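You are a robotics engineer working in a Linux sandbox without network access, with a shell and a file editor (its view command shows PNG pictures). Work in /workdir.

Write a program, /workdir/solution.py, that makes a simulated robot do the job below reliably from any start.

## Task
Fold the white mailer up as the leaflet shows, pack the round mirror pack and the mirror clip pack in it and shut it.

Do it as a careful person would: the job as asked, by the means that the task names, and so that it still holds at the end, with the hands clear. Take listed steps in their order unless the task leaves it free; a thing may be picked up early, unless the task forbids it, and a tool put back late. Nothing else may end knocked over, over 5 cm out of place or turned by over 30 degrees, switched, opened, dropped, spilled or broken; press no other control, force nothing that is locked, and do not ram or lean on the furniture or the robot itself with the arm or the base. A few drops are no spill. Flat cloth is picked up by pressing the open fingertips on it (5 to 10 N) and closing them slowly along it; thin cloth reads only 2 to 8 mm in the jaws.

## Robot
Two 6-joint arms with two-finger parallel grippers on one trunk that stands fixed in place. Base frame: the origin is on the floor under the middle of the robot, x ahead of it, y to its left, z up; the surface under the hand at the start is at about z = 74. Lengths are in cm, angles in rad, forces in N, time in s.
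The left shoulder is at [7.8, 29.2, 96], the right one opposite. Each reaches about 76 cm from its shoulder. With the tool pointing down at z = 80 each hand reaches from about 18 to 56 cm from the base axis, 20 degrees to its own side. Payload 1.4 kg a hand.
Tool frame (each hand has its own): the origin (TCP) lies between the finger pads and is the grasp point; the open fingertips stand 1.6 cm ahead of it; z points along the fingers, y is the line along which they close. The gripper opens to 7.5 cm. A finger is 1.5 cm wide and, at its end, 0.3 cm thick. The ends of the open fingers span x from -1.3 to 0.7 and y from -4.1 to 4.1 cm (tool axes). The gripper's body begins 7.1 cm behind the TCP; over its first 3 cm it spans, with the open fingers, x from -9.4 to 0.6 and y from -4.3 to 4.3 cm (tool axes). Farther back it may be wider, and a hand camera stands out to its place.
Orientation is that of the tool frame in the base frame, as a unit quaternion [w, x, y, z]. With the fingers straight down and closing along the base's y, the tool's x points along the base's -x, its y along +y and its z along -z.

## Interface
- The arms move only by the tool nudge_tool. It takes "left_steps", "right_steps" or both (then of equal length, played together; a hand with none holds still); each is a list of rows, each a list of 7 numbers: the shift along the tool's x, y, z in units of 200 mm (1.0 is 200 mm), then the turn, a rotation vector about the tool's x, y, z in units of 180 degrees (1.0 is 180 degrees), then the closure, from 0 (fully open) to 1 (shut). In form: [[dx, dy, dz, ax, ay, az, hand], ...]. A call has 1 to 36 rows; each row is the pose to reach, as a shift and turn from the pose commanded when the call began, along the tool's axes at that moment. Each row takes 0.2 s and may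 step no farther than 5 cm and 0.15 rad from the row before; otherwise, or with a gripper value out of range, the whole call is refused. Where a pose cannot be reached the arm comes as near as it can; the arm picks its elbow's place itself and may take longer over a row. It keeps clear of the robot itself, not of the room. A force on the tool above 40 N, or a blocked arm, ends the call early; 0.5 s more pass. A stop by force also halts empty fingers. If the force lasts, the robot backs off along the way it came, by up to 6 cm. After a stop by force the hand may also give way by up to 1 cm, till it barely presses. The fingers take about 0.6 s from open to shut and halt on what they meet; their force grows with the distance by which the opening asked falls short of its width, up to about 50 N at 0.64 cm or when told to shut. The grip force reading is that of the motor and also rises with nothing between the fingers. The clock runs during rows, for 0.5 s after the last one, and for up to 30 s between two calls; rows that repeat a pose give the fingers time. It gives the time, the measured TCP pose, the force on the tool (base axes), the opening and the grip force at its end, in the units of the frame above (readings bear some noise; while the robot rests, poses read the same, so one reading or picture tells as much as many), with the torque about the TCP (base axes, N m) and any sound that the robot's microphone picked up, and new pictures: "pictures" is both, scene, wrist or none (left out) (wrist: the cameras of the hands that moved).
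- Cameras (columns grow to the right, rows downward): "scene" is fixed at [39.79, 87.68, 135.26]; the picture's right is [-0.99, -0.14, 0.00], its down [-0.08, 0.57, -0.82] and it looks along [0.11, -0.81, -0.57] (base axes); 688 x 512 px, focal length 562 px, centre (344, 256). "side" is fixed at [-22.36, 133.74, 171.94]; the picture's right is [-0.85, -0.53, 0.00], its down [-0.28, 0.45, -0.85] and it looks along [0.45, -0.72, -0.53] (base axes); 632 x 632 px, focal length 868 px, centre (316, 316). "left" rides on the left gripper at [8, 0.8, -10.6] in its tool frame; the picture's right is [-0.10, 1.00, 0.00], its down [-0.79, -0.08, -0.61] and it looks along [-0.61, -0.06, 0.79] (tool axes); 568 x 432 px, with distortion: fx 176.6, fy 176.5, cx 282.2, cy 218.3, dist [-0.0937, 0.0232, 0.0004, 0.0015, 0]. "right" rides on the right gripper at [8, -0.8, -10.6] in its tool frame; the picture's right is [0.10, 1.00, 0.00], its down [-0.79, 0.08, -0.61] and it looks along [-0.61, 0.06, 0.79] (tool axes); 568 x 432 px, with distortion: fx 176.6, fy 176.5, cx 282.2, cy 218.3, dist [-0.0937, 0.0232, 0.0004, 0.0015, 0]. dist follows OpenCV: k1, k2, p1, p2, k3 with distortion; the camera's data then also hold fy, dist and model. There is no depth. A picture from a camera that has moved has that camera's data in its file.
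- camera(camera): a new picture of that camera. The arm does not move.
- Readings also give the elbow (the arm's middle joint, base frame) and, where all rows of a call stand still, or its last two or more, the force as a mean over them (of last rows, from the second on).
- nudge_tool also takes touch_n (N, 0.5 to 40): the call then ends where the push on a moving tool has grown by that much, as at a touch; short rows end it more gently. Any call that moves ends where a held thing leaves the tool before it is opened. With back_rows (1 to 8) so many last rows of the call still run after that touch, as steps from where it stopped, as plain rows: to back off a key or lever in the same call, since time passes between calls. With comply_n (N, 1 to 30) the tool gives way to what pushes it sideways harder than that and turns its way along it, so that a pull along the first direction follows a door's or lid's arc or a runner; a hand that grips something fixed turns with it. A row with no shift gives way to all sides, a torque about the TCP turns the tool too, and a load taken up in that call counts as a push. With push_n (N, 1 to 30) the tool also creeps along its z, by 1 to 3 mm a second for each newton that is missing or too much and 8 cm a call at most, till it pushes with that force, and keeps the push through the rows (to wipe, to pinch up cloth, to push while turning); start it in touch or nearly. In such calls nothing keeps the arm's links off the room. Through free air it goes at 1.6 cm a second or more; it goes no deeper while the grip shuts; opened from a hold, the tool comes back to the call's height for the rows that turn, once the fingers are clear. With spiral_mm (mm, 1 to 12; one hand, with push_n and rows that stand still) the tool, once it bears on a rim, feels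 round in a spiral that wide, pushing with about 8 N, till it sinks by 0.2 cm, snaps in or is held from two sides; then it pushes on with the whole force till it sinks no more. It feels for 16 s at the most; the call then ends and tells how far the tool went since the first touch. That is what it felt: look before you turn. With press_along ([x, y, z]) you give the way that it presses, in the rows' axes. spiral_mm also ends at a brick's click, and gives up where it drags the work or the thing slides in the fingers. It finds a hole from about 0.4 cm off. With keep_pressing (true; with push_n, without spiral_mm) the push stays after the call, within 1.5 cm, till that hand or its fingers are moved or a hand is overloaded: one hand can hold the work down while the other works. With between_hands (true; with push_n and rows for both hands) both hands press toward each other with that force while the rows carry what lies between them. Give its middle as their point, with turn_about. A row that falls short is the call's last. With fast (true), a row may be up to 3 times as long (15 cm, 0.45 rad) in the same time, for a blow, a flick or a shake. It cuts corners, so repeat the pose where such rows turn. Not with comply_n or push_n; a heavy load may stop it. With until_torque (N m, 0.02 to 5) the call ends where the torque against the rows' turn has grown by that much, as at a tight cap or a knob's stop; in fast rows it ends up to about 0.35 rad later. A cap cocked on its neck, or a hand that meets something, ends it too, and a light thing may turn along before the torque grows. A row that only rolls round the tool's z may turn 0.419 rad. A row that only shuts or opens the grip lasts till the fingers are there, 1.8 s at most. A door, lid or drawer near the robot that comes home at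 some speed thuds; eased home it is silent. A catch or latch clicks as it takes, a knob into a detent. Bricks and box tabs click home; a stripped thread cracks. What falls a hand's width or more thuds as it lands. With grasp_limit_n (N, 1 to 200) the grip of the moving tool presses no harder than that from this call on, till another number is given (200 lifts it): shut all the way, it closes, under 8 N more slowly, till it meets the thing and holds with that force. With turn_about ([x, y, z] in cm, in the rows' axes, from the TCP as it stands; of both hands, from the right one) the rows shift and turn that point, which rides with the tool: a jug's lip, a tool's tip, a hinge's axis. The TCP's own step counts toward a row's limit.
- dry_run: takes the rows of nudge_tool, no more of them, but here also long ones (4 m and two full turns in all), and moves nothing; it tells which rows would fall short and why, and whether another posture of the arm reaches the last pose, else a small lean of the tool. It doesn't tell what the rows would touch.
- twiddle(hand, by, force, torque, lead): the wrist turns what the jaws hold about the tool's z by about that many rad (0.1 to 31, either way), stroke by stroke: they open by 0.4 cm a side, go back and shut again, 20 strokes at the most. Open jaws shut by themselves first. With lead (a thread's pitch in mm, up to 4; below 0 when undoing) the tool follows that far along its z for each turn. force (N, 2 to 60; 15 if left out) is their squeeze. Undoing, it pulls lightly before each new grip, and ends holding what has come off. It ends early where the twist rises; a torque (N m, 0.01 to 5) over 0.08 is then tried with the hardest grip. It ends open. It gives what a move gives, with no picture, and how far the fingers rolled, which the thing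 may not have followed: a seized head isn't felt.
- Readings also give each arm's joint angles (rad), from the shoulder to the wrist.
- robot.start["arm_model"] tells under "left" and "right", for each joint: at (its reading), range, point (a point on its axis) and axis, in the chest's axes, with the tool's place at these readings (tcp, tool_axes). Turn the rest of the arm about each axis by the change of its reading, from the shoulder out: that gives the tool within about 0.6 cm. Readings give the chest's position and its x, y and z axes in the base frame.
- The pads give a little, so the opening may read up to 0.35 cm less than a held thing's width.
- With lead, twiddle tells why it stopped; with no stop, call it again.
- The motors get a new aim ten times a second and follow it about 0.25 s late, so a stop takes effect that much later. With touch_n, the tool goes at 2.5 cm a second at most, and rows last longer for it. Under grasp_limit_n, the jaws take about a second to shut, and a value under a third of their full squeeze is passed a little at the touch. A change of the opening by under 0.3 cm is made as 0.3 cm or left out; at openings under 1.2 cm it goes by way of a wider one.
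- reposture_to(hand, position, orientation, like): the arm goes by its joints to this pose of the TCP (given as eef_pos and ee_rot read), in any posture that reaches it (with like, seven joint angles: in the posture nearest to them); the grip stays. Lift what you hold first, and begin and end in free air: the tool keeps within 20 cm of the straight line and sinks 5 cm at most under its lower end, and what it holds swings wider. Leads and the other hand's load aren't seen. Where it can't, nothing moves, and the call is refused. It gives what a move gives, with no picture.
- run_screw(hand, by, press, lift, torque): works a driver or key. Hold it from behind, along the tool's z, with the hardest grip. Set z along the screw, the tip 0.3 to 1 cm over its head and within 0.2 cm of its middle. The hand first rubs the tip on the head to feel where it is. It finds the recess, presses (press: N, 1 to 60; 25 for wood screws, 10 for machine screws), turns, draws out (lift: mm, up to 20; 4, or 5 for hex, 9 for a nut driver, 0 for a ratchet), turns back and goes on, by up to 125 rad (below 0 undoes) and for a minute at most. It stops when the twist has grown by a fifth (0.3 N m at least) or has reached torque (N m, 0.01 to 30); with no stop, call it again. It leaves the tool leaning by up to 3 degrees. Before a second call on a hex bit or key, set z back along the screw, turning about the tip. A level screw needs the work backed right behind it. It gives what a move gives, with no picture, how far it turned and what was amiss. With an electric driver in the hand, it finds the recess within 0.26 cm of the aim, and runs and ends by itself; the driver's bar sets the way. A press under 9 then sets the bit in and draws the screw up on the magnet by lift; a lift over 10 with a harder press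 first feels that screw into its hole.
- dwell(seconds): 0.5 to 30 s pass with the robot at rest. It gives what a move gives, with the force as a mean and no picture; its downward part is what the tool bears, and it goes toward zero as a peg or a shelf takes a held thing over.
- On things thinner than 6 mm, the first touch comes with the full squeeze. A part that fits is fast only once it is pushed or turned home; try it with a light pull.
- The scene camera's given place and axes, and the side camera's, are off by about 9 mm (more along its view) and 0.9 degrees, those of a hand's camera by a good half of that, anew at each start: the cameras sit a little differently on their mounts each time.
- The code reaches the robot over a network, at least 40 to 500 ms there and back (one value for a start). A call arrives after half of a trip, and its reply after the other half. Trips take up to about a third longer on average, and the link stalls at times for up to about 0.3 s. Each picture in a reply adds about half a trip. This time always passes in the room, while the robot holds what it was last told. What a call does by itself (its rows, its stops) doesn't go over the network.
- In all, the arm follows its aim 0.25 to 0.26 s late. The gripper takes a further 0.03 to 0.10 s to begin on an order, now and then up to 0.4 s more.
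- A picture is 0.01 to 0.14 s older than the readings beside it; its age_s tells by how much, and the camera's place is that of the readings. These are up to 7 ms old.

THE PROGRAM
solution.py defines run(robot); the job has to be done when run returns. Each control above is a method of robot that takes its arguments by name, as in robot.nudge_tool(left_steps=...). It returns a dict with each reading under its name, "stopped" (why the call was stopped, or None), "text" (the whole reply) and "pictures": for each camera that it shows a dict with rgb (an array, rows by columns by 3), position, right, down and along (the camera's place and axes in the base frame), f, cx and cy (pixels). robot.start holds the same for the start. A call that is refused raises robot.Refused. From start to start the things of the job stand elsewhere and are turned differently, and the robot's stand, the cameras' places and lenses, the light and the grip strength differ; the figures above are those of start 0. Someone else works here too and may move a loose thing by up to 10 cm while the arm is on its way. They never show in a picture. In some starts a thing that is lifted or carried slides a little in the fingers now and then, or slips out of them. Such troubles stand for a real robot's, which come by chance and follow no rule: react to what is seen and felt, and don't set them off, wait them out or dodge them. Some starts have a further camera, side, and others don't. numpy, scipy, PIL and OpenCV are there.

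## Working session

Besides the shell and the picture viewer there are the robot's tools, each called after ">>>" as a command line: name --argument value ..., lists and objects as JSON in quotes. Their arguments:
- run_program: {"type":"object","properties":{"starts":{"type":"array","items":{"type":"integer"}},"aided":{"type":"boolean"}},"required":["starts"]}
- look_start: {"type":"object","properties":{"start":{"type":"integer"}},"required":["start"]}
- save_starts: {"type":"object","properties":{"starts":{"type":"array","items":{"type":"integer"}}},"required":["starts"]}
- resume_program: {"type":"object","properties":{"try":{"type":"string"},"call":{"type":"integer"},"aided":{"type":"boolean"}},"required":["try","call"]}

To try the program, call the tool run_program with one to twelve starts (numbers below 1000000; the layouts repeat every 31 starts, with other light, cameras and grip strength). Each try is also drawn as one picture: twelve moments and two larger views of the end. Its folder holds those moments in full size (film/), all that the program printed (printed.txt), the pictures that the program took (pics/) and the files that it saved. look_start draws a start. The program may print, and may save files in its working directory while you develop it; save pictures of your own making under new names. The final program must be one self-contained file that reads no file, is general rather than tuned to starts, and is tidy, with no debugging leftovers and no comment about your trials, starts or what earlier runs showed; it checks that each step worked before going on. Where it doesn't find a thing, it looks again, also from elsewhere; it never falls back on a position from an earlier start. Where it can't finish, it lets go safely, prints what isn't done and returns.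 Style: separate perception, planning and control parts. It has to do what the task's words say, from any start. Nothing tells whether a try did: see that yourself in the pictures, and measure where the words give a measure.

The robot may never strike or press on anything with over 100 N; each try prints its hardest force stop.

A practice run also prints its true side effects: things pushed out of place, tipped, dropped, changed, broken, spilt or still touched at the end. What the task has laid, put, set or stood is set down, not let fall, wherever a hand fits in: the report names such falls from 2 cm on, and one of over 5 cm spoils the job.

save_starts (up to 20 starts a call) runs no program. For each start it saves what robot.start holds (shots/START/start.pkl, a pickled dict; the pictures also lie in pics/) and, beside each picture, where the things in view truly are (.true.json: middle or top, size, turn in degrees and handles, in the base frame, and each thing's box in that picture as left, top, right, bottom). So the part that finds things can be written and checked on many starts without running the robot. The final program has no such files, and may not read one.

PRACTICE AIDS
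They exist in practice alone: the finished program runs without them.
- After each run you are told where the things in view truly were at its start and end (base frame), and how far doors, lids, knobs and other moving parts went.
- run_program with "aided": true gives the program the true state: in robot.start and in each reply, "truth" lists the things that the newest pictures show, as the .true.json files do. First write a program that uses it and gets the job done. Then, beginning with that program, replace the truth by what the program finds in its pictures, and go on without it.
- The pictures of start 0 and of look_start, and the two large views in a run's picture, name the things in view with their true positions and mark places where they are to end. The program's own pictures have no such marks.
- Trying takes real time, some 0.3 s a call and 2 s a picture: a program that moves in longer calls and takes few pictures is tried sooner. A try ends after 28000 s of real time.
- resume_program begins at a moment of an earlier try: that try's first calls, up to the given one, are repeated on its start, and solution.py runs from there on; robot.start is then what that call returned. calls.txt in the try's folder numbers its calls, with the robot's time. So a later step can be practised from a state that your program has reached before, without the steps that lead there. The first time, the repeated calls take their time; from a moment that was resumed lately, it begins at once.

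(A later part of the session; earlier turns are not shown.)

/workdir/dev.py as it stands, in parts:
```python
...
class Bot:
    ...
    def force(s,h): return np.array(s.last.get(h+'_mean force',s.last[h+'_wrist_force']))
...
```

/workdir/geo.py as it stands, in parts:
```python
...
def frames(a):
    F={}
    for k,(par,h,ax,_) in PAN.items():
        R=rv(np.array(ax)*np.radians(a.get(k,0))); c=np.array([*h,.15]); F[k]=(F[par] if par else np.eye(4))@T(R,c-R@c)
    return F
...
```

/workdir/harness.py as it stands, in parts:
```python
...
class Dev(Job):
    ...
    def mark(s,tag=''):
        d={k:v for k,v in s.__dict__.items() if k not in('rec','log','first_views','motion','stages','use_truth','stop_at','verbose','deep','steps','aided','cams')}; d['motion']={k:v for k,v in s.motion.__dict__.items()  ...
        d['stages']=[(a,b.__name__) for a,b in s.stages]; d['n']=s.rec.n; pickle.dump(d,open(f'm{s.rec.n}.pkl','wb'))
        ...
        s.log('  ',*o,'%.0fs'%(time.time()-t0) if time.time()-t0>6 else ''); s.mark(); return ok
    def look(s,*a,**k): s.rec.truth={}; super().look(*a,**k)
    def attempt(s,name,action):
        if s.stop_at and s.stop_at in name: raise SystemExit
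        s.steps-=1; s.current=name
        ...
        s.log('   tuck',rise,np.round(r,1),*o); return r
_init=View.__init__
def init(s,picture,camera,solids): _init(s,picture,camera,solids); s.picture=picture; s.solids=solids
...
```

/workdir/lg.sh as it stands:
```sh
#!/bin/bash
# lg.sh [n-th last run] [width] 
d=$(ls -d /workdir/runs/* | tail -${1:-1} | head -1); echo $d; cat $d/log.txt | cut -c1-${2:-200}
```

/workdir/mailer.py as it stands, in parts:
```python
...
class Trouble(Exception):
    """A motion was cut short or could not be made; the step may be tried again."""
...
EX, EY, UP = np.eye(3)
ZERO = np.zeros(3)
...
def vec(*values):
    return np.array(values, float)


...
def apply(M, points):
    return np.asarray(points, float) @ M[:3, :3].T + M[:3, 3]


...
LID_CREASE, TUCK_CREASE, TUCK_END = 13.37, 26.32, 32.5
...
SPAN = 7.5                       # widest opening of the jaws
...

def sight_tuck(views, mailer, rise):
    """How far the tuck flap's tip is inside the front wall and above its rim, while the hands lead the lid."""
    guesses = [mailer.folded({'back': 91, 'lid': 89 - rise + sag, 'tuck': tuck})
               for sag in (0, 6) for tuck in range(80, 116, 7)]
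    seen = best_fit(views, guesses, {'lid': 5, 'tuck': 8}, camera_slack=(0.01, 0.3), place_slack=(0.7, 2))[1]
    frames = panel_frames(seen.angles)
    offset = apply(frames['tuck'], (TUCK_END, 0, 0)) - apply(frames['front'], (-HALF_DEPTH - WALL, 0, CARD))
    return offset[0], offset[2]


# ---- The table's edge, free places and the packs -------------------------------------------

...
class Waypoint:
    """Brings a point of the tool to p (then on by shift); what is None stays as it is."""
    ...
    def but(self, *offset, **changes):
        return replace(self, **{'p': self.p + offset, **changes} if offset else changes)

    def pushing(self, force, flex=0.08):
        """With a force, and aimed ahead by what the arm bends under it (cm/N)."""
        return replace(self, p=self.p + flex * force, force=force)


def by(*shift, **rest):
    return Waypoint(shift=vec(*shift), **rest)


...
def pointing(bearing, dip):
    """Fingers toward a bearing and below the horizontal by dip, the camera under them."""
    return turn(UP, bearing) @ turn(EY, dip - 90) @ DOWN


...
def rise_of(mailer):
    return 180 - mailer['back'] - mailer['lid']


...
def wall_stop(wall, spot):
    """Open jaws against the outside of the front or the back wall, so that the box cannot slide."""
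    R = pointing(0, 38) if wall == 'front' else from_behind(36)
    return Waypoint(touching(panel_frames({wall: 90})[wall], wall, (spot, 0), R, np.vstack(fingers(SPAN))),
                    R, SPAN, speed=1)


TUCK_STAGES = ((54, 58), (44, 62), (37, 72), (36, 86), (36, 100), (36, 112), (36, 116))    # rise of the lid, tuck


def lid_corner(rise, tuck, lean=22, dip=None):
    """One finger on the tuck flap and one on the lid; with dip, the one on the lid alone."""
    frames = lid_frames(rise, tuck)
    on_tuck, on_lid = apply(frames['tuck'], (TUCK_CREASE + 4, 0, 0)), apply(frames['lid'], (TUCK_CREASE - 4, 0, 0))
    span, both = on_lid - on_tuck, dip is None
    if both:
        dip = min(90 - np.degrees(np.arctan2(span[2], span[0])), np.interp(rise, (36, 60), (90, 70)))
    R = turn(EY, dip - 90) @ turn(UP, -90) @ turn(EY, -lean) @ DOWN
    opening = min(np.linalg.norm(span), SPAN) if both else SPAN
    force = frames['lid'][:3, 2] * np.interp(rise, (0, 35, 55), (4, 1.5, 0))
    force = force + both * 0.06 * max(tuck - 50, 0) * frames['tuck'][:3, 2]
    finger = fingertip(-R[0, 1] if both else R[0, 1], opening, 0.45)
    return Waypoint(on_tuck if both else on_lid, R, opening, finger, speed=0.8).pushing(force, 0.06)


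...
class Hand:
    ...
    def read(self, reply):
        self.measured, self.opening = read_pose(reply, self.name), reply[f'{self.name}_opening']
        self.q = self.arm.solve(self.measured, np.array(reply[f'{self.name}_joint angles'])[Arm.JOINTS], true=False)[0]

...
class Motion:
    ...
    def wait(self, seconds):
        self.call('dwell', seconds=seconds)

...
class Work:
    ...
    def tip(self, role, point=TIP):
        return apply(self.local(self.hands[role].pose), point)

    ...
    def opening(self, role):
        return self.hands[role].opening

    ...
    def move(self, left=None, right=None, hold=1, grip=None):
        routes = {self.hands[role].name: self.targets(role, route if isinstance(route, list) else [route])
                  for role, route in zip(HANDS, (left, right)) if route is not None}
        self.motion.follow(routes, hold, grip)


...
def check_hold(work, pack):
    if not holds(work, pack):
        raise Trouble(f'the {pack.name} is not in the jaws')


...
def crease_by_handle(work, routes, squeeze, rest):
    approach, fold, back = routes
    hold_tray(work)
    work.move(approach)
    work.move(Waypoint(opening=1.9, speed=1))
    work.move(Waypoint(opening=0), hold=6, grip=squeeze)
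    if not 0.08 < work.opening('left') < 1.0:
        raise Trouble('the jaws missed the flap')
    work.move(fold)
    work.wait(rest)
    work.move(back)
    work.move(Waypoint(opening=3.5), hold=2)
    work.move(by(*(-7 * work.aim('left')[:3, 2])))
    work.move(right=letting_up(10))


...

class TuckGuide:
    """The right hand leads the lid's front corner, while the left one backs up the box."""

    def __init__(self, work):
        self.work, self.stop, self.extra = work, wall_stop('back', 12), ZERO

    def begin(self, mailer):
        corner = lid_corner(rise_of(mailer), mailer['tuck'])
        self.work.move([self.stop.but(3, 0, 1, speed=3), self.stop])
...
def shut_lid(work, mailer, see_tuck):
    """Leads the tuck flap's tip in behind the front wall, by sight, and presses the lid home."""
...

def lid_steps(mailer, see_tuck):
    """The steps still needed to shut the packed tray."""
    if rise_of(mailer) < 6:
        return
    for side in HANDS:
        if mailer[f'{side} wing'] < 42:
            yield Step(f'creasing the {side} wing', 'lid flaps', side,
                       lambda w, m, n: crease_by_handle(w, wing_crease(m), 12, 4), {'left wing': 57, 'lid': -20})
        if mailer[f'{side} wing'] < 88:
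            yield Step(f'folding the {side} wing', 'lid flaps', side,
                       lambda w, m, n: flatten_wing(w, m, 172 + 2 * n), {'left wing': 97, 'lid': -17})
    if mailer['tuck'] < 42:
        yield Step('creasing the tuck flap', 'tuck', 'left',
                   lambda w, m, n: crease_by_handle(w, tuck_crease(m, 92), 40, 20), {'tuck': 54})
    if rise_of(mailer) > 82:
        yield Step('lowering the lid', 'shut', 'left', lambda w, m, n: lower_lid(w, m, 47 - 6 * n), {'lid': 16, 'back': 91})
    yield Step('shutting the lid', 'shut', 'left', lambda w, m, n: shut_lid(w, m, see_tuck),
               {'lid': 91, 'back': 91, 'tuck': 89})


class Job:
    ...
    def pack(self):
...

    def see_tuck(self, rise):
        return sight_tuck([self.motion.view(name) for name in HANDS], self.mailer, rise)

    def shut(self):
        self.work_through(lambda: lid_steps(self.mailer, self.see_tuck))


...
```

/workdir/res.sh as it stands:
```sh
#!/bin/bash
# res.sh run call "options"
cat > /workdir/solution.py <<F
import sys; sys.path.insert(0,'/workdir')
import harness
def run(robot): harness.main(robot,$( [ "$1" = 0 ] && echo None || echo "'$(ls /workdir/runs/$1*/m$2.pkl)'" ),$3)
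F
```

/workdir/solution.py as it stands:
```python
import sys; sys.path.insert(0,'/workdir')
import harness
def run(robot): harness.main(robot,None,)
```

```bash
cd /workdir && cat runs/082_start30/log.txt | cut -c1-150 | sed 's/^\[[0-9]* /[/'| grep -v "pack round\|pack mirror"; echo;  cat runs/082_start20/log.txt | cut -c1-150 | grep -v "pack round\|pack mirror"
```

```text
[78] calibration 17 median 0.14 p75 0.26 max 1.83 last 0.12
[78] SURVEY (45.7 18.5 27.6)  z 74.01 edge 31.5 true (46.3 18.4 27.6)  53s
[87] == moving the round mirror pack aside 
[113] == moving the mirror clip pack aside 
[143]    (45.7 18.6 27.5) lfe=64 | TRUE lfe=-0 
[143] == moving the mailer for tray 
[170]    (41.2 1.7 5.2) lfe=0 
[170] == moving the mailer for tray 1
[188]    (39.8 0.2 0.8)  
[188] == folding the left front ear 
[230]    (39.7 0.2 0.7)  
[230] == moving the mailer for back 
[251]    (37.3 7.3 5.1)  
[251] == lifting a wing 
[280]    (37.2 7.2 4.8) lw=19 
[280] == raising the back wall 
[348]    (36.7 7.2 7.6) b=87 l=-31 lbe=-40 lw=12 rbe=-37 
[348] == moving the mailer for front 
[371]    (40.4 2.6 1.8)  
[371] == raising the front wall 
[430]    (41.8 3.2 -6.0) f=87 lfe=-11 rfe=-12 rbe=-42 
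[435] == moving the mailer for tray 
[455]    (40.1 0.4 0.6) lbe=-40 
[455] == folding the left front ear 1
[496]    (40.2 0.2 0.3) f=75 lfe=83 
[496] == folding the left back ear 
[542]    (40.2 0.2 0.3) lbe=85 
[542] == folding the right front ear 
[584]    (40.2 0.3 0.6) rfe=81 
[584] == folding the right back ear 
[630]    (40.2 0.4 0.5) b=80 rbe=84 
[630] == lifting the left wall 
[657]    (40.1 0.4 0.4) li=12 
[657] == righting the back wall 
[674]    (40.2 0.2 1.2) b=92 
[674] == righting the front wall 
[691]    (40.3 0.0 1.2) f=88 
[691] == closing the left wall 
[735]   ! heard: click, click
[744]    (40.4 0.1 1.3) lfe=90 lbe=90 lo=90 lt=90 li=90 
[744] == lifting the right wall 
[770]    (40.5 0.3 1.1) ri=8 
[770] == closing the right wall 
[790]   ! stopped in row 27 (right hand): the held thing left the tool; the commanded pose is now the measured one
[790]   STOP stopped in row 27 (right hand): the held thing left the tool; the commanded pose is now the measured one
[815]   ! heard: click, click
[824]    (40.2 -1.1 2.1) rfe=90 rbe=90 ro=90 rt=90 ri=90 
[832] == packing the round mirror pack 
[844] PRINT Trouble with packing the round mirror pack: the round mirror pack is not in the jaws
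[857]    (40.1 -1.0 2.0)  
[864] == packing the round mirror pack 1
[896]    (40.1 -1.1 2.1)  
[904] == packing the mirror clip pack 
[936]    (40.2 -1.1 2.2)  
[938]    (40.2 -1.1 2.0)  
[938] == creasing the left wing 
[979]    (40.5 -1.2 1.1) l=-19 lw=60 
[979] == folding the left wing 
[1023]    (41.2 -1.7 -3.4) lw=103 | TRUE tk=-0 
[1023] == creasing the right wing 
[1064]    (41.3 -1.6 -3.3) rw=57 
[1064] == folding the right wing 
[1110]    (42.3 -0.7 3.8) rw=102 | TRUE tk=-0 
[1114] == moving the mailer for tuck 
[1132]    (42.1 -1.9 19.3)  
[1132] == creasing the tuck flap 
[1192]    (42.2 -2.0 19.3) tk=57 
[1196] == moving the mailer for shut 
[1218]    (41.2 -2.2 90.0) tk=60 | TRUE tk=56 
[1218] == lowering the lid 
[1247]    (41.1 -2.3 89.3) l=16 tk=58 rw=108 | TRUE rw=101 
[1247] == shutting the lid 
[1274]    tuck 36 [-0.3  1.2] | TRUE 32 115 [1.1 0.8]
[1277]    tuck 36 [1.2 0.8] | TRUE 32 115 [1.1 0.7]
[1280]    tuck 32 [ 1.1 -0.5] | TRUE 26 115 [ 1.1 -0.3]
[1283]    tuck 28 [ 1.2 -1.2] | TRUE 23 115 [ 1.2 -1.1]
[1322]    LOST | TRUE l=1 tk=90 rw=100 off(22.5 -6.3 -1.2) 30s
[1349]    LOST | TRUE l=-18 tk=91 rw=100 off(24.5 -7.7 -0.9) TILT 18 32s
[1380]    LOST | TRUE l=-11 tk=92 rw=100 off(20.6 -9.3 -0.4) TILT 10 32s
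[1380] PRINT Gave up (the mailer is lost from sight). Not done: shutting the lid.
[1416] END

[38 93] calibration 14 median 0.14 p75 0.19 max 0.26 last 0.10
[40 93] SURVEY (40.1 23.0 36.3)  z 74.02 edge 18.0 true (39.7 22.3 35.2)  61s
[46 109] == moving the mirror clip pack aside 
[65 143]    (40.1 23.1 36.3)  
[65 143] == moving the mailer for back 
[84 177]    (35.1 8.3 7.3)  
[84 177] == moving the mailer for back 1
[93 197]    (33.8 7.2 2.7)  
[93 197] == lifting a wing 
[105 230]    (33.7 7.1 2.3) lw=20 
[105 230] == raising the back wall 
[119 302]    (33.1 7.3 5.3) b=87 l=-30 lbe=-39 lw=12 rbe=-38 
[119 302] == moving the mailer for front 
[132 331]    (39.5 2.2 2.5)  
[132 331] == lifting the front wall 
[144 374]    (39.4 2.2 2.7)  
[144 374] == lifting the front wall 1
[158 427]    (39.2 2.3 2.8)  
[158 427] == moving the mailer for front 
[167 447]    (40.3 1.3 1.4)  
[167 447] == lifting the front wall 2
[181 503]    (40.6 1.2 1.5) f=6 
[181 503] == lifting the front wall 3
[195 563]    (40.4 1.1 1.3) f=19 
[195 563] == raising the front wall 
[207 625]    (41.0 1.3 -1.7) f=96 lfe=-41 rfe=-42 
[207 625] == easing the front wall 
[215 652]    (41.0 1.4 -1.6) f=87 
[215 652] == folding the left front ear 
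[225 698]    (41.0 1.3 -1.9) f=83 lfe=82 
[225 698] == folding the left back ear 
[236 747]    (41.0 1.3 -1.9) lbe=87 
[236 747] == folding the right front ear 
[246 793]    (41.0 1.5 -1.7) rfe=83 
[246 793] == folding the right back ear 
[257 843]    (41.0 1.5 -1.8) b=75 rbe=83 
[257 843] == lifting the left wall 
[269 873]    (41.1 1.5 -2.0) li=10 
[269 873] == righting the back wall 
[279 894]    (41.2 1.1 -0.8) b=92 
[279 894] == righting the front wall 
[289 914]    (41.3 1.0 -0.7) f=93 
[289 914] == closing the left wall 
[296 947]   ! heard: click, click
[307 973]    (41.5 1.1 -0.8) f=89 lfe=90 lbe=90 lo=90 lt=90 li=90 
[307 973] == lifting the right wall 
[319 1006]    (41.4 1.2 -0.5) ri=8 
[319 1006] == closing the right wall 
[326 1039]   ! heard: click, click
[337 1066]    (41.6 0.9 -0.7) rfe=90 rbe=90 ro=90 rt=90 ri=90 
[338 1072] == moving the mailer for tray 
[348 1093]    (40.2 0.1 0.2)  
[352 1103] == packing the round mirror pack 
[369 1139]    (40.1 0.1 -0.0)  
[373 1150] == packing the mirror clip pack 
[390 1185]    (40.1 0.1 0.0)  
[395 1189]    (40.2 0.1 0.0)  
[395 1189] == creasing the left wing 
[410 1235]    (40.5 0.0 -1.0) l=-18 lw=60 
[410 1235] == folding the left wing 
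[421 1285]    (41.1 -0.5 -5.3) lw=98 
[421 1285] == creasing the right wing 
[436 1331]    (41.4 -0.4 -4.2) rw=58 
[436 1331] == folding the right wing 
[446 1378]    (42.1 0.3 1.0) rw=99 
[447 1385] == moving the mailer for tuck 
[457 1405]    (42.2 -1.9 19.2)  
[457 1405] == creasing the tuck flap 
[472 1470]    (42.4 -2.0 19.1) tk=56 
[473 1476] == moving the mailer for shut 
[483 1501]    (38.1 -2.6 89.5) rw=103 | TRUE rw=98 
[483 1501] == lowering the lid 
[495 1535]    (38.1 -3.1 88.2) l=13 
[495 1535] == shutting the lid 
[509 1567]    tuck 36 [-0.3  1.1] | TRUE 33 107 [0.3 1.3]
[514 1572]    tuck 36 [0.7 0.9] | TRUE 33 114 [1.  1.1]
[519 1577]    tuck 32 [0.1 0.8] | TRUE 32 113 [0.9 0.7]
[524 1582]    tuck 32 [0.  0.4] | TRUE 30 113 [0.9 0.4]
[529 1587]    tuck 32 [0.  0.2] | TRUE 29 115 [1.1 0.3]
[534 1592]    tuck 35 [1.1 0.2] | TRUE 30 115 [1.1 0.4]
[539 1597]    tuck 31 [0.  0.3] | TRUE 27 115 [ 1.1 -0.2]
[544 1602]    tuck 34 [1.1 0.3] | TRUE 30 115 [1.1 0.5]
[549 1607]    tuck 30 [ 1.1 -0.5] | TRUE 27 115 [ 1.1 -0.3]
[554 1613]    tuck 26 [ 1.2 -1.4] | TRUE 22 115 [ 1.2 -1.3]
[562 1654]    LOST | TRUE l=0 tk=90 off(23.1 -6.4 -3.4) TILT 1 29s
[567 1686]    LOST | TRUE l=-16 tk=91 off(25.0 -7.7 -3.1) TILT 16 30s
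[572 1719]    LOST | TRUE l=-12 tk=92 off(20.3 -9.4 -2.1) TILT 10 26s
[572 1719] PRINT Gave up (the mailer is lost from sight). Not done: shutting the lid.
[578 1756] END
```

```bash
cd /workdir && ls runs/082_start7/film runs/082_start7/pics | tail -40; tail -26 runs/082_start7/calls.txt; cat mont.py
```

```text
594_left.json
594_left.png
595_right.json
595_right.png
596_side.json
596_side.png
597_scene.json
597_scene.png
599_left.json
599_left.png
600_right.json
600_right.png
601_side.json
601_side.png
602_scene.json
602_scene.png
607_left.json
607_left.png
608_right.json
608_right.png
609_side.json
609_side.png
610_scene.json
610_scene.png
612_left.json
612_left.png
613_right.json
613_right.png
614_side.json
614_side.png
615_scene.json
615_scene.png
617_left.json
617_left.png
618_right.json
618_right.png
619_side.json
619_side.png
620_scene.json
620_scene.png
560 1384.0 s camera
561 1384.1 s camera
562 1388.6 s nudge_tool
563 1414.1 s dwell
564 1416.7 s nudge_tool
565 1421.4 s nudge_tool
566 1421.5 s camera
567 1421.6 s camera
568 1421.8 s camera
569 1421.9 s camera
570 1450.4 s nudge_tool
571 1450.5 s camera
572 1450.7 s camera
573 1450.8 s camera
574 1450.9 s camera
575 1480.0 s nudge_tool
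576 1480.0 s camera
577 1480.2 s camera
578 1480.3 s camera
579 1480.5 s camera
580 1509.9 s nudge_tool
581 1510.9 s nudge_tool
582 1511.7 s reposture_to
583 1513.1 s nudge_tool
584 1514.1 s nudge_tool
585 1514.8 s reposture_to
import sys,glob
from PIL import Image, ImageDraw
def mont(files,out,cols=4,w=400,crop=None):
    ims=[]
    for f in files:
        im=Image.open(f).convert('RGB')
        if crop: im=im.crop(crop)
        im=im.resize((w,int(w*im.height/im.width)),Image.LANCZOS); ImageDraw.Draw(im).text((3,3),f.split('/')[-1][:-4],fill=(255,255,0)); ims.append(im)
    h=max(i.height for i in ims); W=Image.new('RGB',(w*min(cols,len(ims)),h*((len(ims)+cols-1)//cols)))
    for k,im in enumerate(ims): W.paste(im,((k%cols)*w,(k//cols)*h))
    W.save(out)
if __name__=='__main__':
    a=sys.argv[1:]; cols=int(a[0]); w=int(a[1]); crop=None; a=a[2:]
    if ',' in a[0]: crop=tuple(map(int,a[0].split(','))); a=a[1:]
    mont(a,'/workdir/v/m.png',cols,w,crop)
```

```bash
cd /workdir && ls runs/082_start7/film; ls runs/082_start7/pics/*.png | tail -18 | xargs -n1 basename | tr '\n' ' '; P=runs/082_start7/pics; python mont.py 3 520 $P/597_scene.png $P/610_scene.png $P/615_scene.png $P/596_side.png $P/609_side.png $P/608_right.png
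```

```text
00_0s.png
01_106s.png
02_247s.png
03_444s.png
04_637s.png
05_817s.png
06_1063s.png
07_1227s.png
08_1366s.png
09_1374s.png
10_1384s.png
11_1515s.png
596_side.png 597_scene.png 599_left.png 600_right.png 601_side.png 602_scene.png 607_left.png 608_right.png 609_side.png 610_scene.png 612_left.png 613_right.png 614_side.png 615_scene.png 617_left.png 618_right.png 619_side.png 620_scene.png 
```

View /workdir/v/m.png

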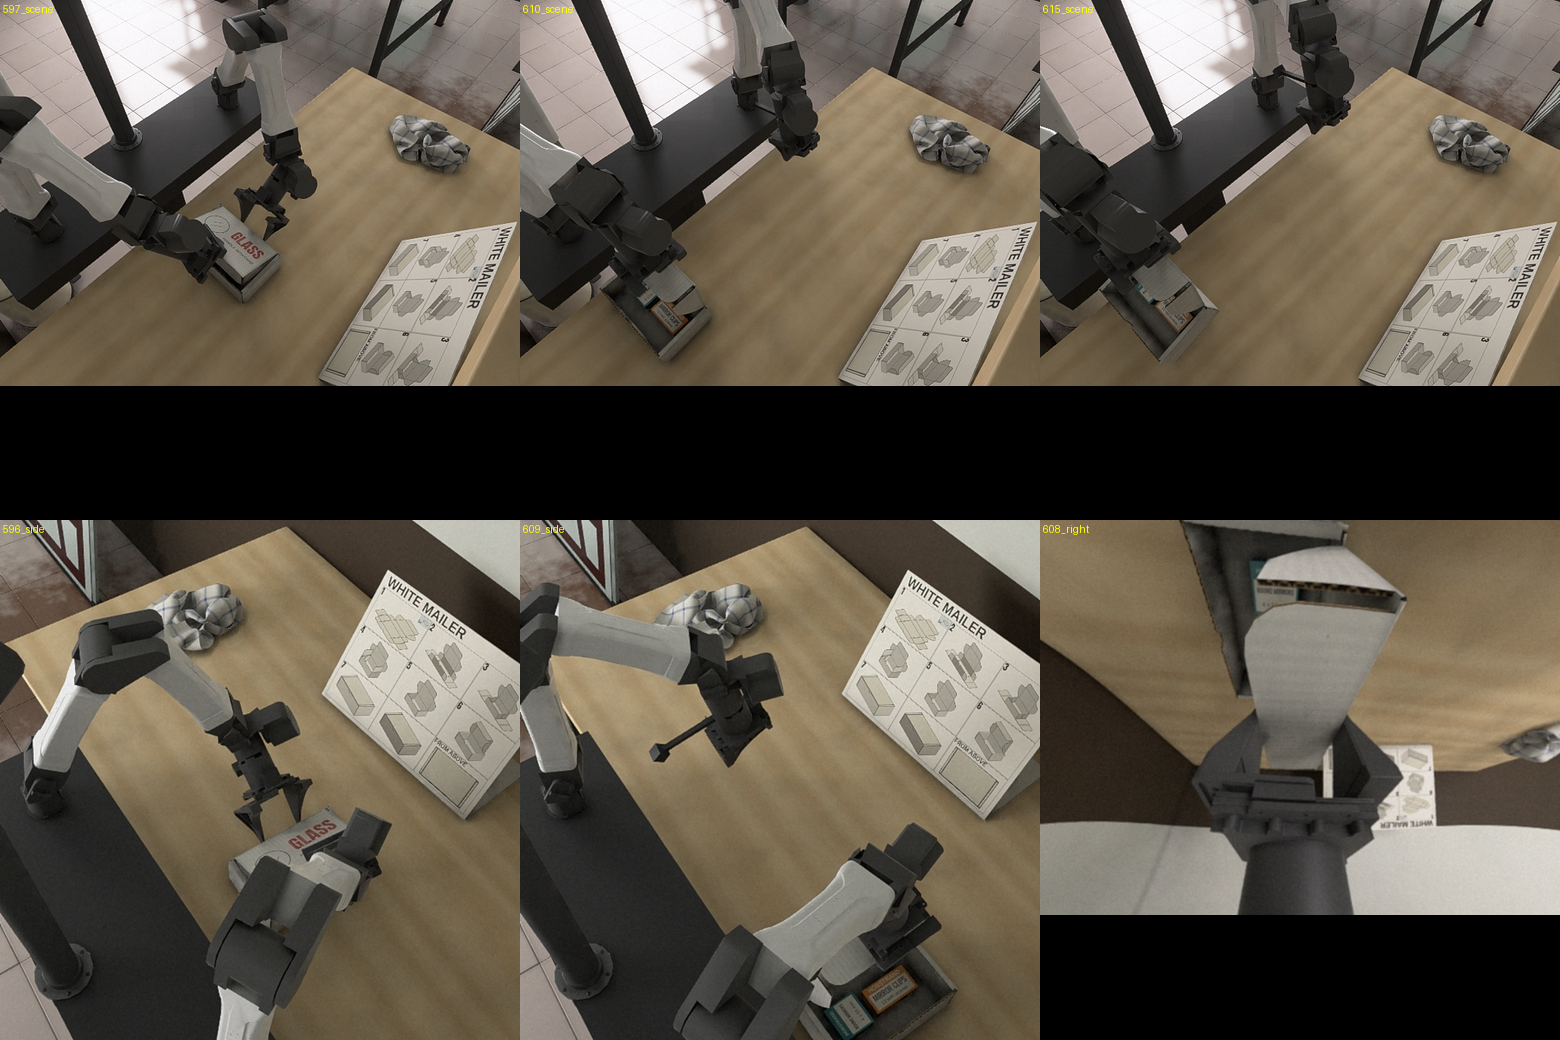

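```bash
cd /workdir && ./res.sh 082_start7 512 "verbose='shutting', deep=('side','scene'), steps=1" && python - <<'E'
p='/workdir/harness.py'; s=open(p).read()
s=s.replace("    def look(s,*a,**k): s.rec.truth={}; super().look(*a,**k)","""    def look(s,*a,**k):
        if s.steps<=0 and s.__dict__.get('no_look'): raise SystemExit
        s.rec.truth={}; super().look(*a,**k)""").replace("'steps','aided','cams')","'steps','aided','cams','no_look')")
open(p,'w').write(s)
E
./res.sh 082_start7 512 "verbose='shutting', deep=('side','scene'), steps=1, no_look=True"
```

```text
(no output)
```

>>> resume_program --try "082_start7" --call 512 --aided true

```text
start 7: the program ran to its end; ended at 1418 s after 80 calls; force stops 0; side effects: mailer lid is still touched; picture: runs/083_start7/film.png
truly, at the start (base frame, cm): white mailer middle [29.2, 18.0, 74.1], turned -105.0 degrees; round mirror pack middle [32.4, 49.8, 75.0], turned 67.0 degrees; white mailer inside top [29.6, 17.9, 74.3], turned -105.0 degrees; mirror clip pack middle [39.0, -17.5, 75.0], turned -149.0 degrees; white mailer right wall top middle [24.6, 0.7, 74.1], turned to 0.0 degrees (shut 90.0, open 0.0); white mailer right outer wall middle [25.5, 4.2, 74.1], turned to 0.0 degrees (shut 90.0, open 0.0); white mailer left inner wall middle [34.9, 38.7, 74.1], turned to 0.0 degrees (shut 90.0, open 0.0); white mailer right inner wall middle [23.6, -2.8, 74.1], turned to 0.0 degrees (shut 90.0, open 0.0); white mailer left wall top middle [33.9, 35.2, 74.1], turned to 0.0 degrees (shut 90.0, open 0.0); white mailer right back ear middle [35.3, 2.4, 74.1], turned to 0.0 degrees (shut 90.0, open 0.0); white mailer left outer wall middle [32.9, 31.7, 74.1], turned to 0.0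 degrees (shut 90.0, open 0.0); white mailer right front ear middle [16.2, 7.5, 74.1], turned to -0.0 degrees (shut 90.0, open 0.0); white mailer left front ear middle [23.2, 33.6, 74.1], turned to -0.0 degrees (shut 90.0, open 0.0); white mailer left back ear middle [42.3, 28.4, 74.1], turned to 0.0 degrees (shut 90.0, open 0.0); white mailer back wall middle [38.9, 15.3, 74.1], turned to -0.0 degrees (shut 90.0, open 0.0); white mailer right lid wing middle [45.3, 1.0, 74.1], turned to 0.0 degrees (shut 90.0, open 0.0)
truly, at the end (base frame, cm): white mailer middle [39.0, -2.6, 74.1], turned 0.0 degrees; round mirror pack middle [34.4, -2.4, 75.3], turned 90.0 degrees; mirror clip pack middle [42.7, -2.5, 75.3], turned -1.0 degrees; white mailer tuck flap middle [39.0, -9.2, 87.1], turned to 66.2 degrees (shut 90.0, open 0.0); white mailer lid middle [39.0, -1.3, 84.7], turned to 52.5 degrees (shut 90.0, open 0.0); white mailer front wall middle [39.0, -9.3, 77.5], turned to 89.8 degrees (shut 90.0, open 0.0); white mailer back wall middle [38.9, 4.0, 77.5], turned to 91.0 degrees (shut 90.0, open 0.0); white mailer left lid wing middle [29.5, -3.0, 82.8], turned to 95.9 degrees (shut 90.0, open 0.0); white mailer right lid wing middle [48.3, -2.8, 82.8], turned to 99.5 degrees (shut 90.0, open 0.0); white mailer left wall top middle [28.4, -2.7, 80.8], turned to 90.8 degrees (shut 90.0, open 0.0); white mailer left front ear middle [28.5, -6.4, 77.4], turned to 89.6 degrees (shut 90.0, open 0.0); white mailer right wall top middle [49.5, -2.6, 80.9], turned to 82.0 degrees (shut 90.0, open 0.0); white mailer left inner wall middle [28.8, -2.7, 77.5], turned to 88.6 degrees (shut 90.0, open 0.0); white mailer left outer wall middle [28.1, -2.7, 77.5], turned to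 89.6 degrees (shut 90.0, open 0.0); white mailer right back ear middle [49.5, 1.0, 77.3], turned to 89.6 degrees (shut 90.0, open 0.0); white mailer right outer wall middle [49.8, -2.6, 77.5], turned to 89.6 degrees (shut 90.0, open 0.0)
truly, parts that move: white mailer right wall top turns from 90 (shut) to 0 (open) degrees: 0 at the start, -1.3 to 99.5 on the way, 82 at the end; white mailer right outer wall turns from 90 (shut) to 0 (open) degrees: 0 at the start, -0.1 to 90.4 on the way, 89.6 at the end; white mailer left inner wall turns from 90 (shut) to 0 (open) degrees: 0 at the start, -0.1 to 105.2 on the way, 88.6 at the end; white mailer right inner wall turns from 90 (shut) to 0 (open) degrees: 0 at the start, -0.1 to 107.7 on the way, 97.3 at the end; white mailer left wall top turns from 90 (shut) to 0 (open) degrees: 0 at the start, -1.6 to 99.4 on the way, 90.8 at the end; white mailer right back ear turns from 90 (shut) to 0 (open) degrees: 0 at the start, -71.7 to 138.2 on the way, 89.6 at the end; white mailer left outer wall turns from 90 (shut) to 0 (open) degrees: 0 at the start, -0.1 to 90.4 on the way, 89.6 at the end; white mailer right front ear turns from 90 (shut) to 0 (open) degrees: -0 at the start, -71.3 to 137.7 on the way, 89.6 at the end
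```

```bash
cd /workdir && ./lg.sh 1 260
```

```text
/workdir/runs/083_start7
[517 1341]    (38.6 -2.5 88.8)  
[517 1341] == shutting the lid 
[520 1347]     . l [7.3 0.1 5.6] err [0.  0.1 0.1] F [3. 4. 2.] o 7.5 >>  
[524 1356]     . r [ 2.3 -0.6 22.9] err [-0.1  0.1  0.2] F [ 2. -5.  2.] o 7.2 >>  
[527 1359]     . l [7.2 0.  5.7] err [-0.1  0.   0.2] F [2. 2. 2.] o 7.5 r [-1.8 -0.6 18.3] err [-0.1  0.1 -0. ] F [ 5. -3.  2.] o 7.2 >>  l=31 tk=64
[530 1361]     . l [7.1 0.  5.7] err [-0.1  0.   0.2] F [2. 4. 2.] o 7.5 r [-3.2 -0.5 15.3] err [-0.   0.2 -0.1] F [-0. -1.  3.] o 7.2 >>  l=41 tk=68
[533 1363]     . l [ 7.1 -0.   5.7] err [-0.1 -0.   0.2] F [2. 3. 2.] o 7.5 r [-4.  -0.5 12.7] err [-0.2  0.2 -0. ] F [-1. -0.  5.] o 6.61 >>  l=52 tk=70
[536 1364]     . l [7.1 0.  5.7] err [-0.1  0.   0.2] F [3. 4. 3.] o 7.5 r [-4.2 -0.4 11.6] err [-0.6  0.3 -0.4] F [ 3. -5.  2.] o 6.05 >>  l=58 tk=73
[539 1366]     . l [ 7.  -0.3  5.7] err [-0.1 -0.3  0.2] F [5. 2. 1.] o 7.5 r [-3.4 -0.3 11.4] err [-0.3  0.4 -0.4] F [ 0. -3.  2.] o 5.4 >> (38.6 -2.3 89.2) l=58 tk=86
[542 1367]     . l [ 7.  -0.3  5.7] err [-0.1 -0.3  0.2] F [6. 4. 2.] o 7.5 r [-2.8 -0.3 11.7] err [-0.2  0.4 -0. ] F [-1. -6.  2.] o 4.75 >>  l=56 tk=102
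[545 1368]     . l [ 7.  -0.3  5.7] err [-0.1 -0.3  0.2] F [5. 3. 2.] o 7.5 r [-2.6 -0.3 11.8] err [-0.   0.4  0.1] F [-1. -4.  3.] o 4.48 >>  l=55 tk=109
[549 1368]    tuck 36 [0.9 0.7] | TRUE 34 109 [0.6 1.4]
[552 1371]     . l [ 7.  -0.   5.6] err [-0.1 -0.   0.1] F [5. 6. 1.] o 7.5 r [-2.9 -0.3 11.2] err [0.  0.4 0.2] F [ 0. -3.  2.] o 4.47 >>  l=58
[556 1371]    tuck 32 [ 0.6 -0.2] | TRUE 31 109 [0.5 0.7]
[559 1374]     . l [7.  0.  5.6] err [-0.1  0.   0.1] F [6. 5. 1.] o 7.5 r [-3.5 -0.3 10.2] err [-0.2  0.4 -0.1] F [-2.  1.  5.] o 4.47 >>  l=64 tk=105
[563 1374]    tuck 28 [-1.  -0.8] | TRUE 25 105 [ 0.1 -0.4]
[566 1377]     . l [7.  0.  5.5] err [-0.1  0.   0. ] F [5. 4. 1.] o 7.5 r [-2.9 -0.3 11.2] err [-0.   0.4  0.3] F [-4.  2. -1.] o 4.19 >>  l=58 tk=111
[570 1377]    tuck 31 [ 1.  -0.5] | TRUE 31 111 [0.7 0.6]
[573 1380]     . l [7.  0.1 5.5] err [-0.1  0.1  0. ] F [5. 3. 1.] o 7.5 r [-3.5 -0.3  9.9] err [-0.4  0.4 -0.1] F [-3.  1.  6.] o 4.19 >>  l=65 tk=107
[577 1380]    tuck 27 [-1.2 -0.5] | TRUE 24 107 [ 0.4 -0.7]
[580 1383]     . l [7.  0.  5.5] err [-0.1  0.   0. ] F [6. 3. 2.] o 7.5 r [-3.1 -0.3 10.6] err [-0.3  0.4 -0. ] F [-5.  1. -1.] o 4.19 >>  l=61 tk=112
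[584 1383]    tuck 30 [ 1.1 -0.9] | TRUE 28 112 [ 0.9 -0.1]
[587 1388]     . l [ 7.9 -0.2  5.2] err [ 0.6 -0.2 -0.3] F [2. 4. 1.] o 7.5 r [-4.  -0.6  6.9] err [1.7 0.1 1.8] rot [ 1. -7.  1.] F [-4.  2. 19.] o 7.52 >> (38.9 -1.9 91.2) b=89 l=75 tk=84
[589 1416]   ! stopped in row 4 (right hand): the held thing left the tool; the commanded pose is now the measured one
[589 1416]   STOP stopped in row 4 (right hand): the held thing left the tool; the commanded pose is now the measured one
[592 1417]     . l [11.9 -0.  10.6] err [-0.3 -0.   0.1] F [-2.  1. -3.] o 7.5 r [-5.1 -0.7 11.5] err [0.7 0.  0.5] F [-0. -0. -2.] o 7.46 >> (39.0 -2.3 91.6) b=91 l=52 tk=66
[592 1417] END
```

```bash
cd /workdir && cat > sub.py <<'E'
def sub(p,*pairs):
    p='/workdir/'+p; s=open(p).read()
    for a,b in pairs:
        assert s.count(a)==1,(p,a,s.count(a)); s=s.replace(a,b)
    open(p,'w').write(s)
def cut(p,a,b,new=''):
    p='/workdir/'+p; s=open(p).read(); i=s.index(a); j=len(s) if b is None else s.index(b,i); open(p,'w').write(s[:i]+new+s[j:])
E
cp mailer.py v/with_sight_tuck.py
python - <<'E'
from sub import *
cut('src/4_control.py','class TuckGuide:',None,'''def shut_lid(work, mailer, top):
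    """The right hand leads the lid's front corner down and the tuck flap in, while the left one backs up the box."""
    def braced(*route):
        work.move([stop.pushing(-max(w.force[0] - 0.5, 0) * EX, 0.05) for w in route], list(route))

    stop, clear, extra = wall_stop('back', 12), Waypoint(vec(-16, 0, 22), pointing(0, 70), SPAN), ZERO
    first = lid_corner(rise_of(mailer), mailer['tuck'])
    work.move([stop.but(3, 0, 1, speed=3), stop])
    work.move(right=[clear, first.but(0, 0, 3, speed=3), first.but(0, 0, 0.5)], grip=40)
    for corner in tuck_way(mailer, top):
        corner = corner.but(*(0.1 * extra), force=corner.force + extra)
        braced(corner)
        behind = corner.p - work.tip('right', corner.point) + (work.tip('left') - stop.p) * EX
        extra = extra + np.clip(1.5 * behind * (1, 0, 1), -1.2, 1.2)
    shut = lid_corner(0, 90, 15, 60)
    braced(lid_corner(8, 95, 15, 58), shut, shut.but(force=-14 * UP))
    work.wait(25)
    work.move([Waypoint(), by(5, 0, 5)], [Waypoint(speed=1), by(-2, 0, 4, speed=1.5), clear])
''')
cut('src/3_planning.py','TUCK_STAGES = ','def lid_corner(')
sub('src/3_planning.py',
('''    on_tuck, on_lid = apply(frames['tuck'], (TUCK_CREASE + 4, 0, 0)), apply(frames['lid'], (TUCK_CREASE - 4, 0, 0))
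''','''    on_tuck = apply(frames['tuck'], (TUCK_CREASE + np.interp(rise, (14, 28), (2.5, 4)), 0, 0))
    on_lid = apply(frames['lid'], (TUCK_CREASE - 4, 0, 0))
'''))
open('src/3_planning.py','a').write('''

def tuck_way(mailer, top):
    """Lower the lid, bend the tuck flap in until it meets the wings, and keep it so while it passes the rim."""
    above = [(min(rise, max(36, rise_of(mailer))), max(tuck, mailer['tuck']))
             for rise, tuck in ((54, 58), (44, 62), (37, 72), (36, 86), (36, 100), (36, 113))]
    return [lid_corner(*state) for state in above + [(36, top), (29, top), (22, top - 4), (15, 108)]]
''')
cut('src/2_perception.py','def sight_tuck(','# ---- The table\'s edge')
sub('src/5_job.py',('def lid_steps(mailer, see_tuck)','def lid_steps(mailer)'),('shut_lid(w, m, see_tuck)','shut_lid(w, m, 124 + 2 * n)'),('lid_steps(self.mailer, self.see_tuck)','lid_steps(self.mailer)'))
cut('src/5_job.py','    def see_tuck','    def shut(')
cut('harness.py','    def see_tuck','_init=View')
sub('src/4_control.py',("raise Trouble(f'the {pack.name} is not in the jaws')","raise Trouble(f'the {pack.name} is not in the jaws, which are {work.opening(\"left\"):.1f} cm apart')"),
("raise Trouble('the jaws missed the flap')","raise Trouble(f'the jaws missed the flap and are {work.opening(\"left\"):.1f} cm apart')"))
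E
./build.sh
```

```text
(no output)
```

>>> resume_program --try "082_start7" --call 512 --aided true

```text
start 7: the program ran to its end; ended at 1409 s after 49 calls; force stops 0; side effects: none; picture: runs/084_start7/film.png
truly, at the start (base frame, cm): white mailer middle [29.2, 18.0, 74.1], turned -105.0 degrees; round mirror pack middle [32.4, 49.8, 75.0], turned 67.0 degrees; white mailer inside top [29.6, 17.9, 74.3], turned -105.0 degrees; mirror clip pack middle [39.0, -17.5, 75.0], turned -149.0 degrees; white mailer right wall top middle [24.6, 0.7, 74.1], turned to 0.0 degrees (shut 90.0, open 0.0); white mailer right outer wall middle [25.5, 4.2, 74.1], turned to 0.0 degrees (shut 90.0, open 0.0); white mailer left inner wall middle [34.9, 38.7, 74.1], turned to 0.0 degrees (shut 90.0, open 0.0); white mailer right inner wall middle [23.6, -2.8, 74.1], turned to 0.0 degrees (shut 90.0, open 0.0); white mailer left wall top middle [33.9, 35.2, 74.1], turned to 0.0 degrees (shut 90.0, open 0.0); white mailer right back ear middle [35.3, 2.4, 74.1], turned to 0.0 degrees (shut 90.0, open 0.0); white mailer left outer wall middle [32.9, 31.7, 74.1], turned to 0.0 degrees (shut 90.0, open 0.0); white mailer right front ear middle [16.2, 7.5, 74.1], turned to -0.0 degrees (shut 90.0, open 0.0); white mailer left front ear middle [23.2, 33.6, 74.1], turned to -0.0 degrees (shut 90.0, open 0.0); white mailer left back ear middle [42.3, 28.4, 74.1], turned to 0.0 degrees (shut 90.0, open 0.0); white mailer back wall middle [38.9, 15.3, 74.1], turned to -0.0 degrees (shut 90.0, open 0.0); white mailer right lid wing middle [45.3, 1.0, 74.1], turned to 0.0 degrees (shut 90.0, open 0.0)
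truly, at the end (base frame, cm): white mailer middle [38.7, -3.2, 74.1], turned -3.0 degrees; round mirror pack middle [34.2, -2.7, 75.3], turned 87.0 degrees; white mailer back wall middle [39.1, 3.4, 77.5], turned to 90.6 degrees (shut 90.0, open 0.0); white mailer lid middle [38.7, -3.1, 80.6], turned to 91.5 degrees (shut 90.0, open 0.0); white mailer left back ear middle [28.4, 1.0, 77.3], turned to 89.6 degrees (shut 90.0, open 0.0); white mailer left wall top middle [28.2, -2.6, 80.8], turned to 90.9 degrees (shut 90.0, open 0.0); white mailer left lid wing middle [29.3, -2.6, 78.1], turned to 95.9 degrees (shut 90.0, open 0.0); white mailer right wall top middle [49.2, -3.7, 80.9], turned to 81.9 degrees (shut 90.0, open 0.0); white mailer right lid wing middle [48.0, -3.6, 78.1], turned to 99.5 degrees (shut 90.0, open 0.0); white mailer left inner wall middle [28.6, -2.7, 77.5], turned to 88.4 degrees (shut 90.0, open 0.0); white mailer right inner wall middle [48.9, -3.7, 77.6], turned to 97.5 degrees (shut 90.0, open 0.0); white mailer left outer wall middle [27.9, -2.6, 77.5], turned to 89.6 degrees (shut 90.0, open 0.0); white mailer right outer wall middle [49.6, -3.8, 77.5], turned to 89.6 degrees (shut 90.0, open 0.0); white mailer tuck flap middle [38.4, -9.5, 77.4], turned to 88.1 degrees (shut 90.0, open 0.0); white mailer front wall middle [38.4, -9.9, 77.5], turned to 89.4 degrees (shut 90.0, open 0.0); mailer leaflet middle [80.4, 11.0, 87.3], turned -86.0 degrees
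truly, parts that move: white mailer right wall top turns from 90 (shut) to 0 (open) degrees: 0 at the start, 0 to 81.9 on the way, 81.9 at the end; white mailer right outer wall turns from 90 (shut) to 0 (open) degrees: 0 at the start, 0 to 89.7 on the way, 89.6 at the end; white mailer left inner wall turns from 90 (shut) to 0 (open) degrees: 0 at the start, 0 to 88.4 on the way, 88.4 at the end; white mailer right inner wall turns from 90 (shut) to 0 (open) degrees: 0 at the start, 0 to 97.7 on the way, 97.5 at the end; white mailer left wall top turns from 90 (shut) to 0 (open) degrees: 0 at the start, 0 to 91.3 on the way, 90.9 at the end; white mailer right back ear turns from 90 (shut) to 0 (open) degrees: 0 at the start, 0 to 0 on the way, 0 at the end; white mailer left outer wall turns from 90 (shut) to 0 (open) degrees: 0 at the start, 0 to 89.6 on the way, 89.6 at the end; white mailer right front ear turns from 90 (shut) to 0 (open) degrees: -0 at the start, -0 to -0 on the way, -0 at the end
```

```bash
cd /workdir && ./lg.sh 1 260 | sed 's/ l \[.*o 7.5 r / r /'
```

```text
/workdir/runs/084_start7
[517 1341]    (38.6 -2.5 88.8)  
[517 1341] == shutting the lid 
[520 1347]     . l [7.3 0.1 5.7] err [0.  0.1 0.2] F [3. 4. 2.] o 7.5 >>  
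[524 1356]     . r [ 2.3 -0.5 23. ] err [-0.1  0.2  0.4] F [ 2. -5.  2.] o 7.2 >>  
[527 1359]     . r [-1.6 -0.5 18.4] err [0.1 0.2 0.1] F [ 4. -2.  2.] o 7.2 >>  l=31 tk=64
[530 1361]     . r [-3.6 -0.4 15.1] err [-0.4  0.3 -0.3] F [-1. -0.  4.] o 6.89 >>  l=41 tk=68
[533 1363]     . r [-3.9 -0.5 12.7] err [-0.1  0.2 -0.1] F [-2.  0.  5.] o 6.61 >>  l=51 tk=72
[536 1364]     . r [-4.1 -0.5 11.7] err [-0.5  0.2 -0.3] F [ 3. -5.  1.] o 6.06 >>  l=57 tk=74
[539 1366]     . r [-3.5 -0.4 11.6] err [-0.3  0.3 -0.2] F [-0. -4.  3.] o 5.42 >> (38.6 -2.3 89.2) tk=86
[542 1367]     . r [-2.9 -0.3 11.6] err [-0.2  0.3 -0.1] F [-0. -3.  2.] o 4.68 >>  l=56 tk=103
[545 1369]     . r [-2.4 -0.3 11.9] err [-0.1  0.4  0.2] F [-2. -4.  3.] o 4.05 >>  l=54 tk=115
[548 1370]     . r [-3.1 -0.3 10.5] err [-0.2  0.4  0. ] F [-3.  1.  5.] o 4.05 >>  l=61
[551 1372]     . r [-3.1 -0.4  9.7] err [0.2 0.3 0.2] F [-6.  5.  1.] o 4.05 >>  l=64
[554 1374]     . r [-3.7 -0.5  8.7] err [0.3 0.2 0.1] F [-4.  4.  3.] o 4.12 >> (38.7 -2.1 90.0) l=72 tk=104
[557 1377]     . r [-5.9 -0.3  4.4] err [-0.1  0.4 -0.7] F [-2. -3. 15.] o 7.5 >> (38.8 -2.9 88.3) f=89 l=91 tk=88
[561 1409]     . r [-16.1  -0.   22. ] err [-0.1 -0.   0. ] F [ 1. -1. -3.] o 7.5 >>  
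[561 1409] END
```

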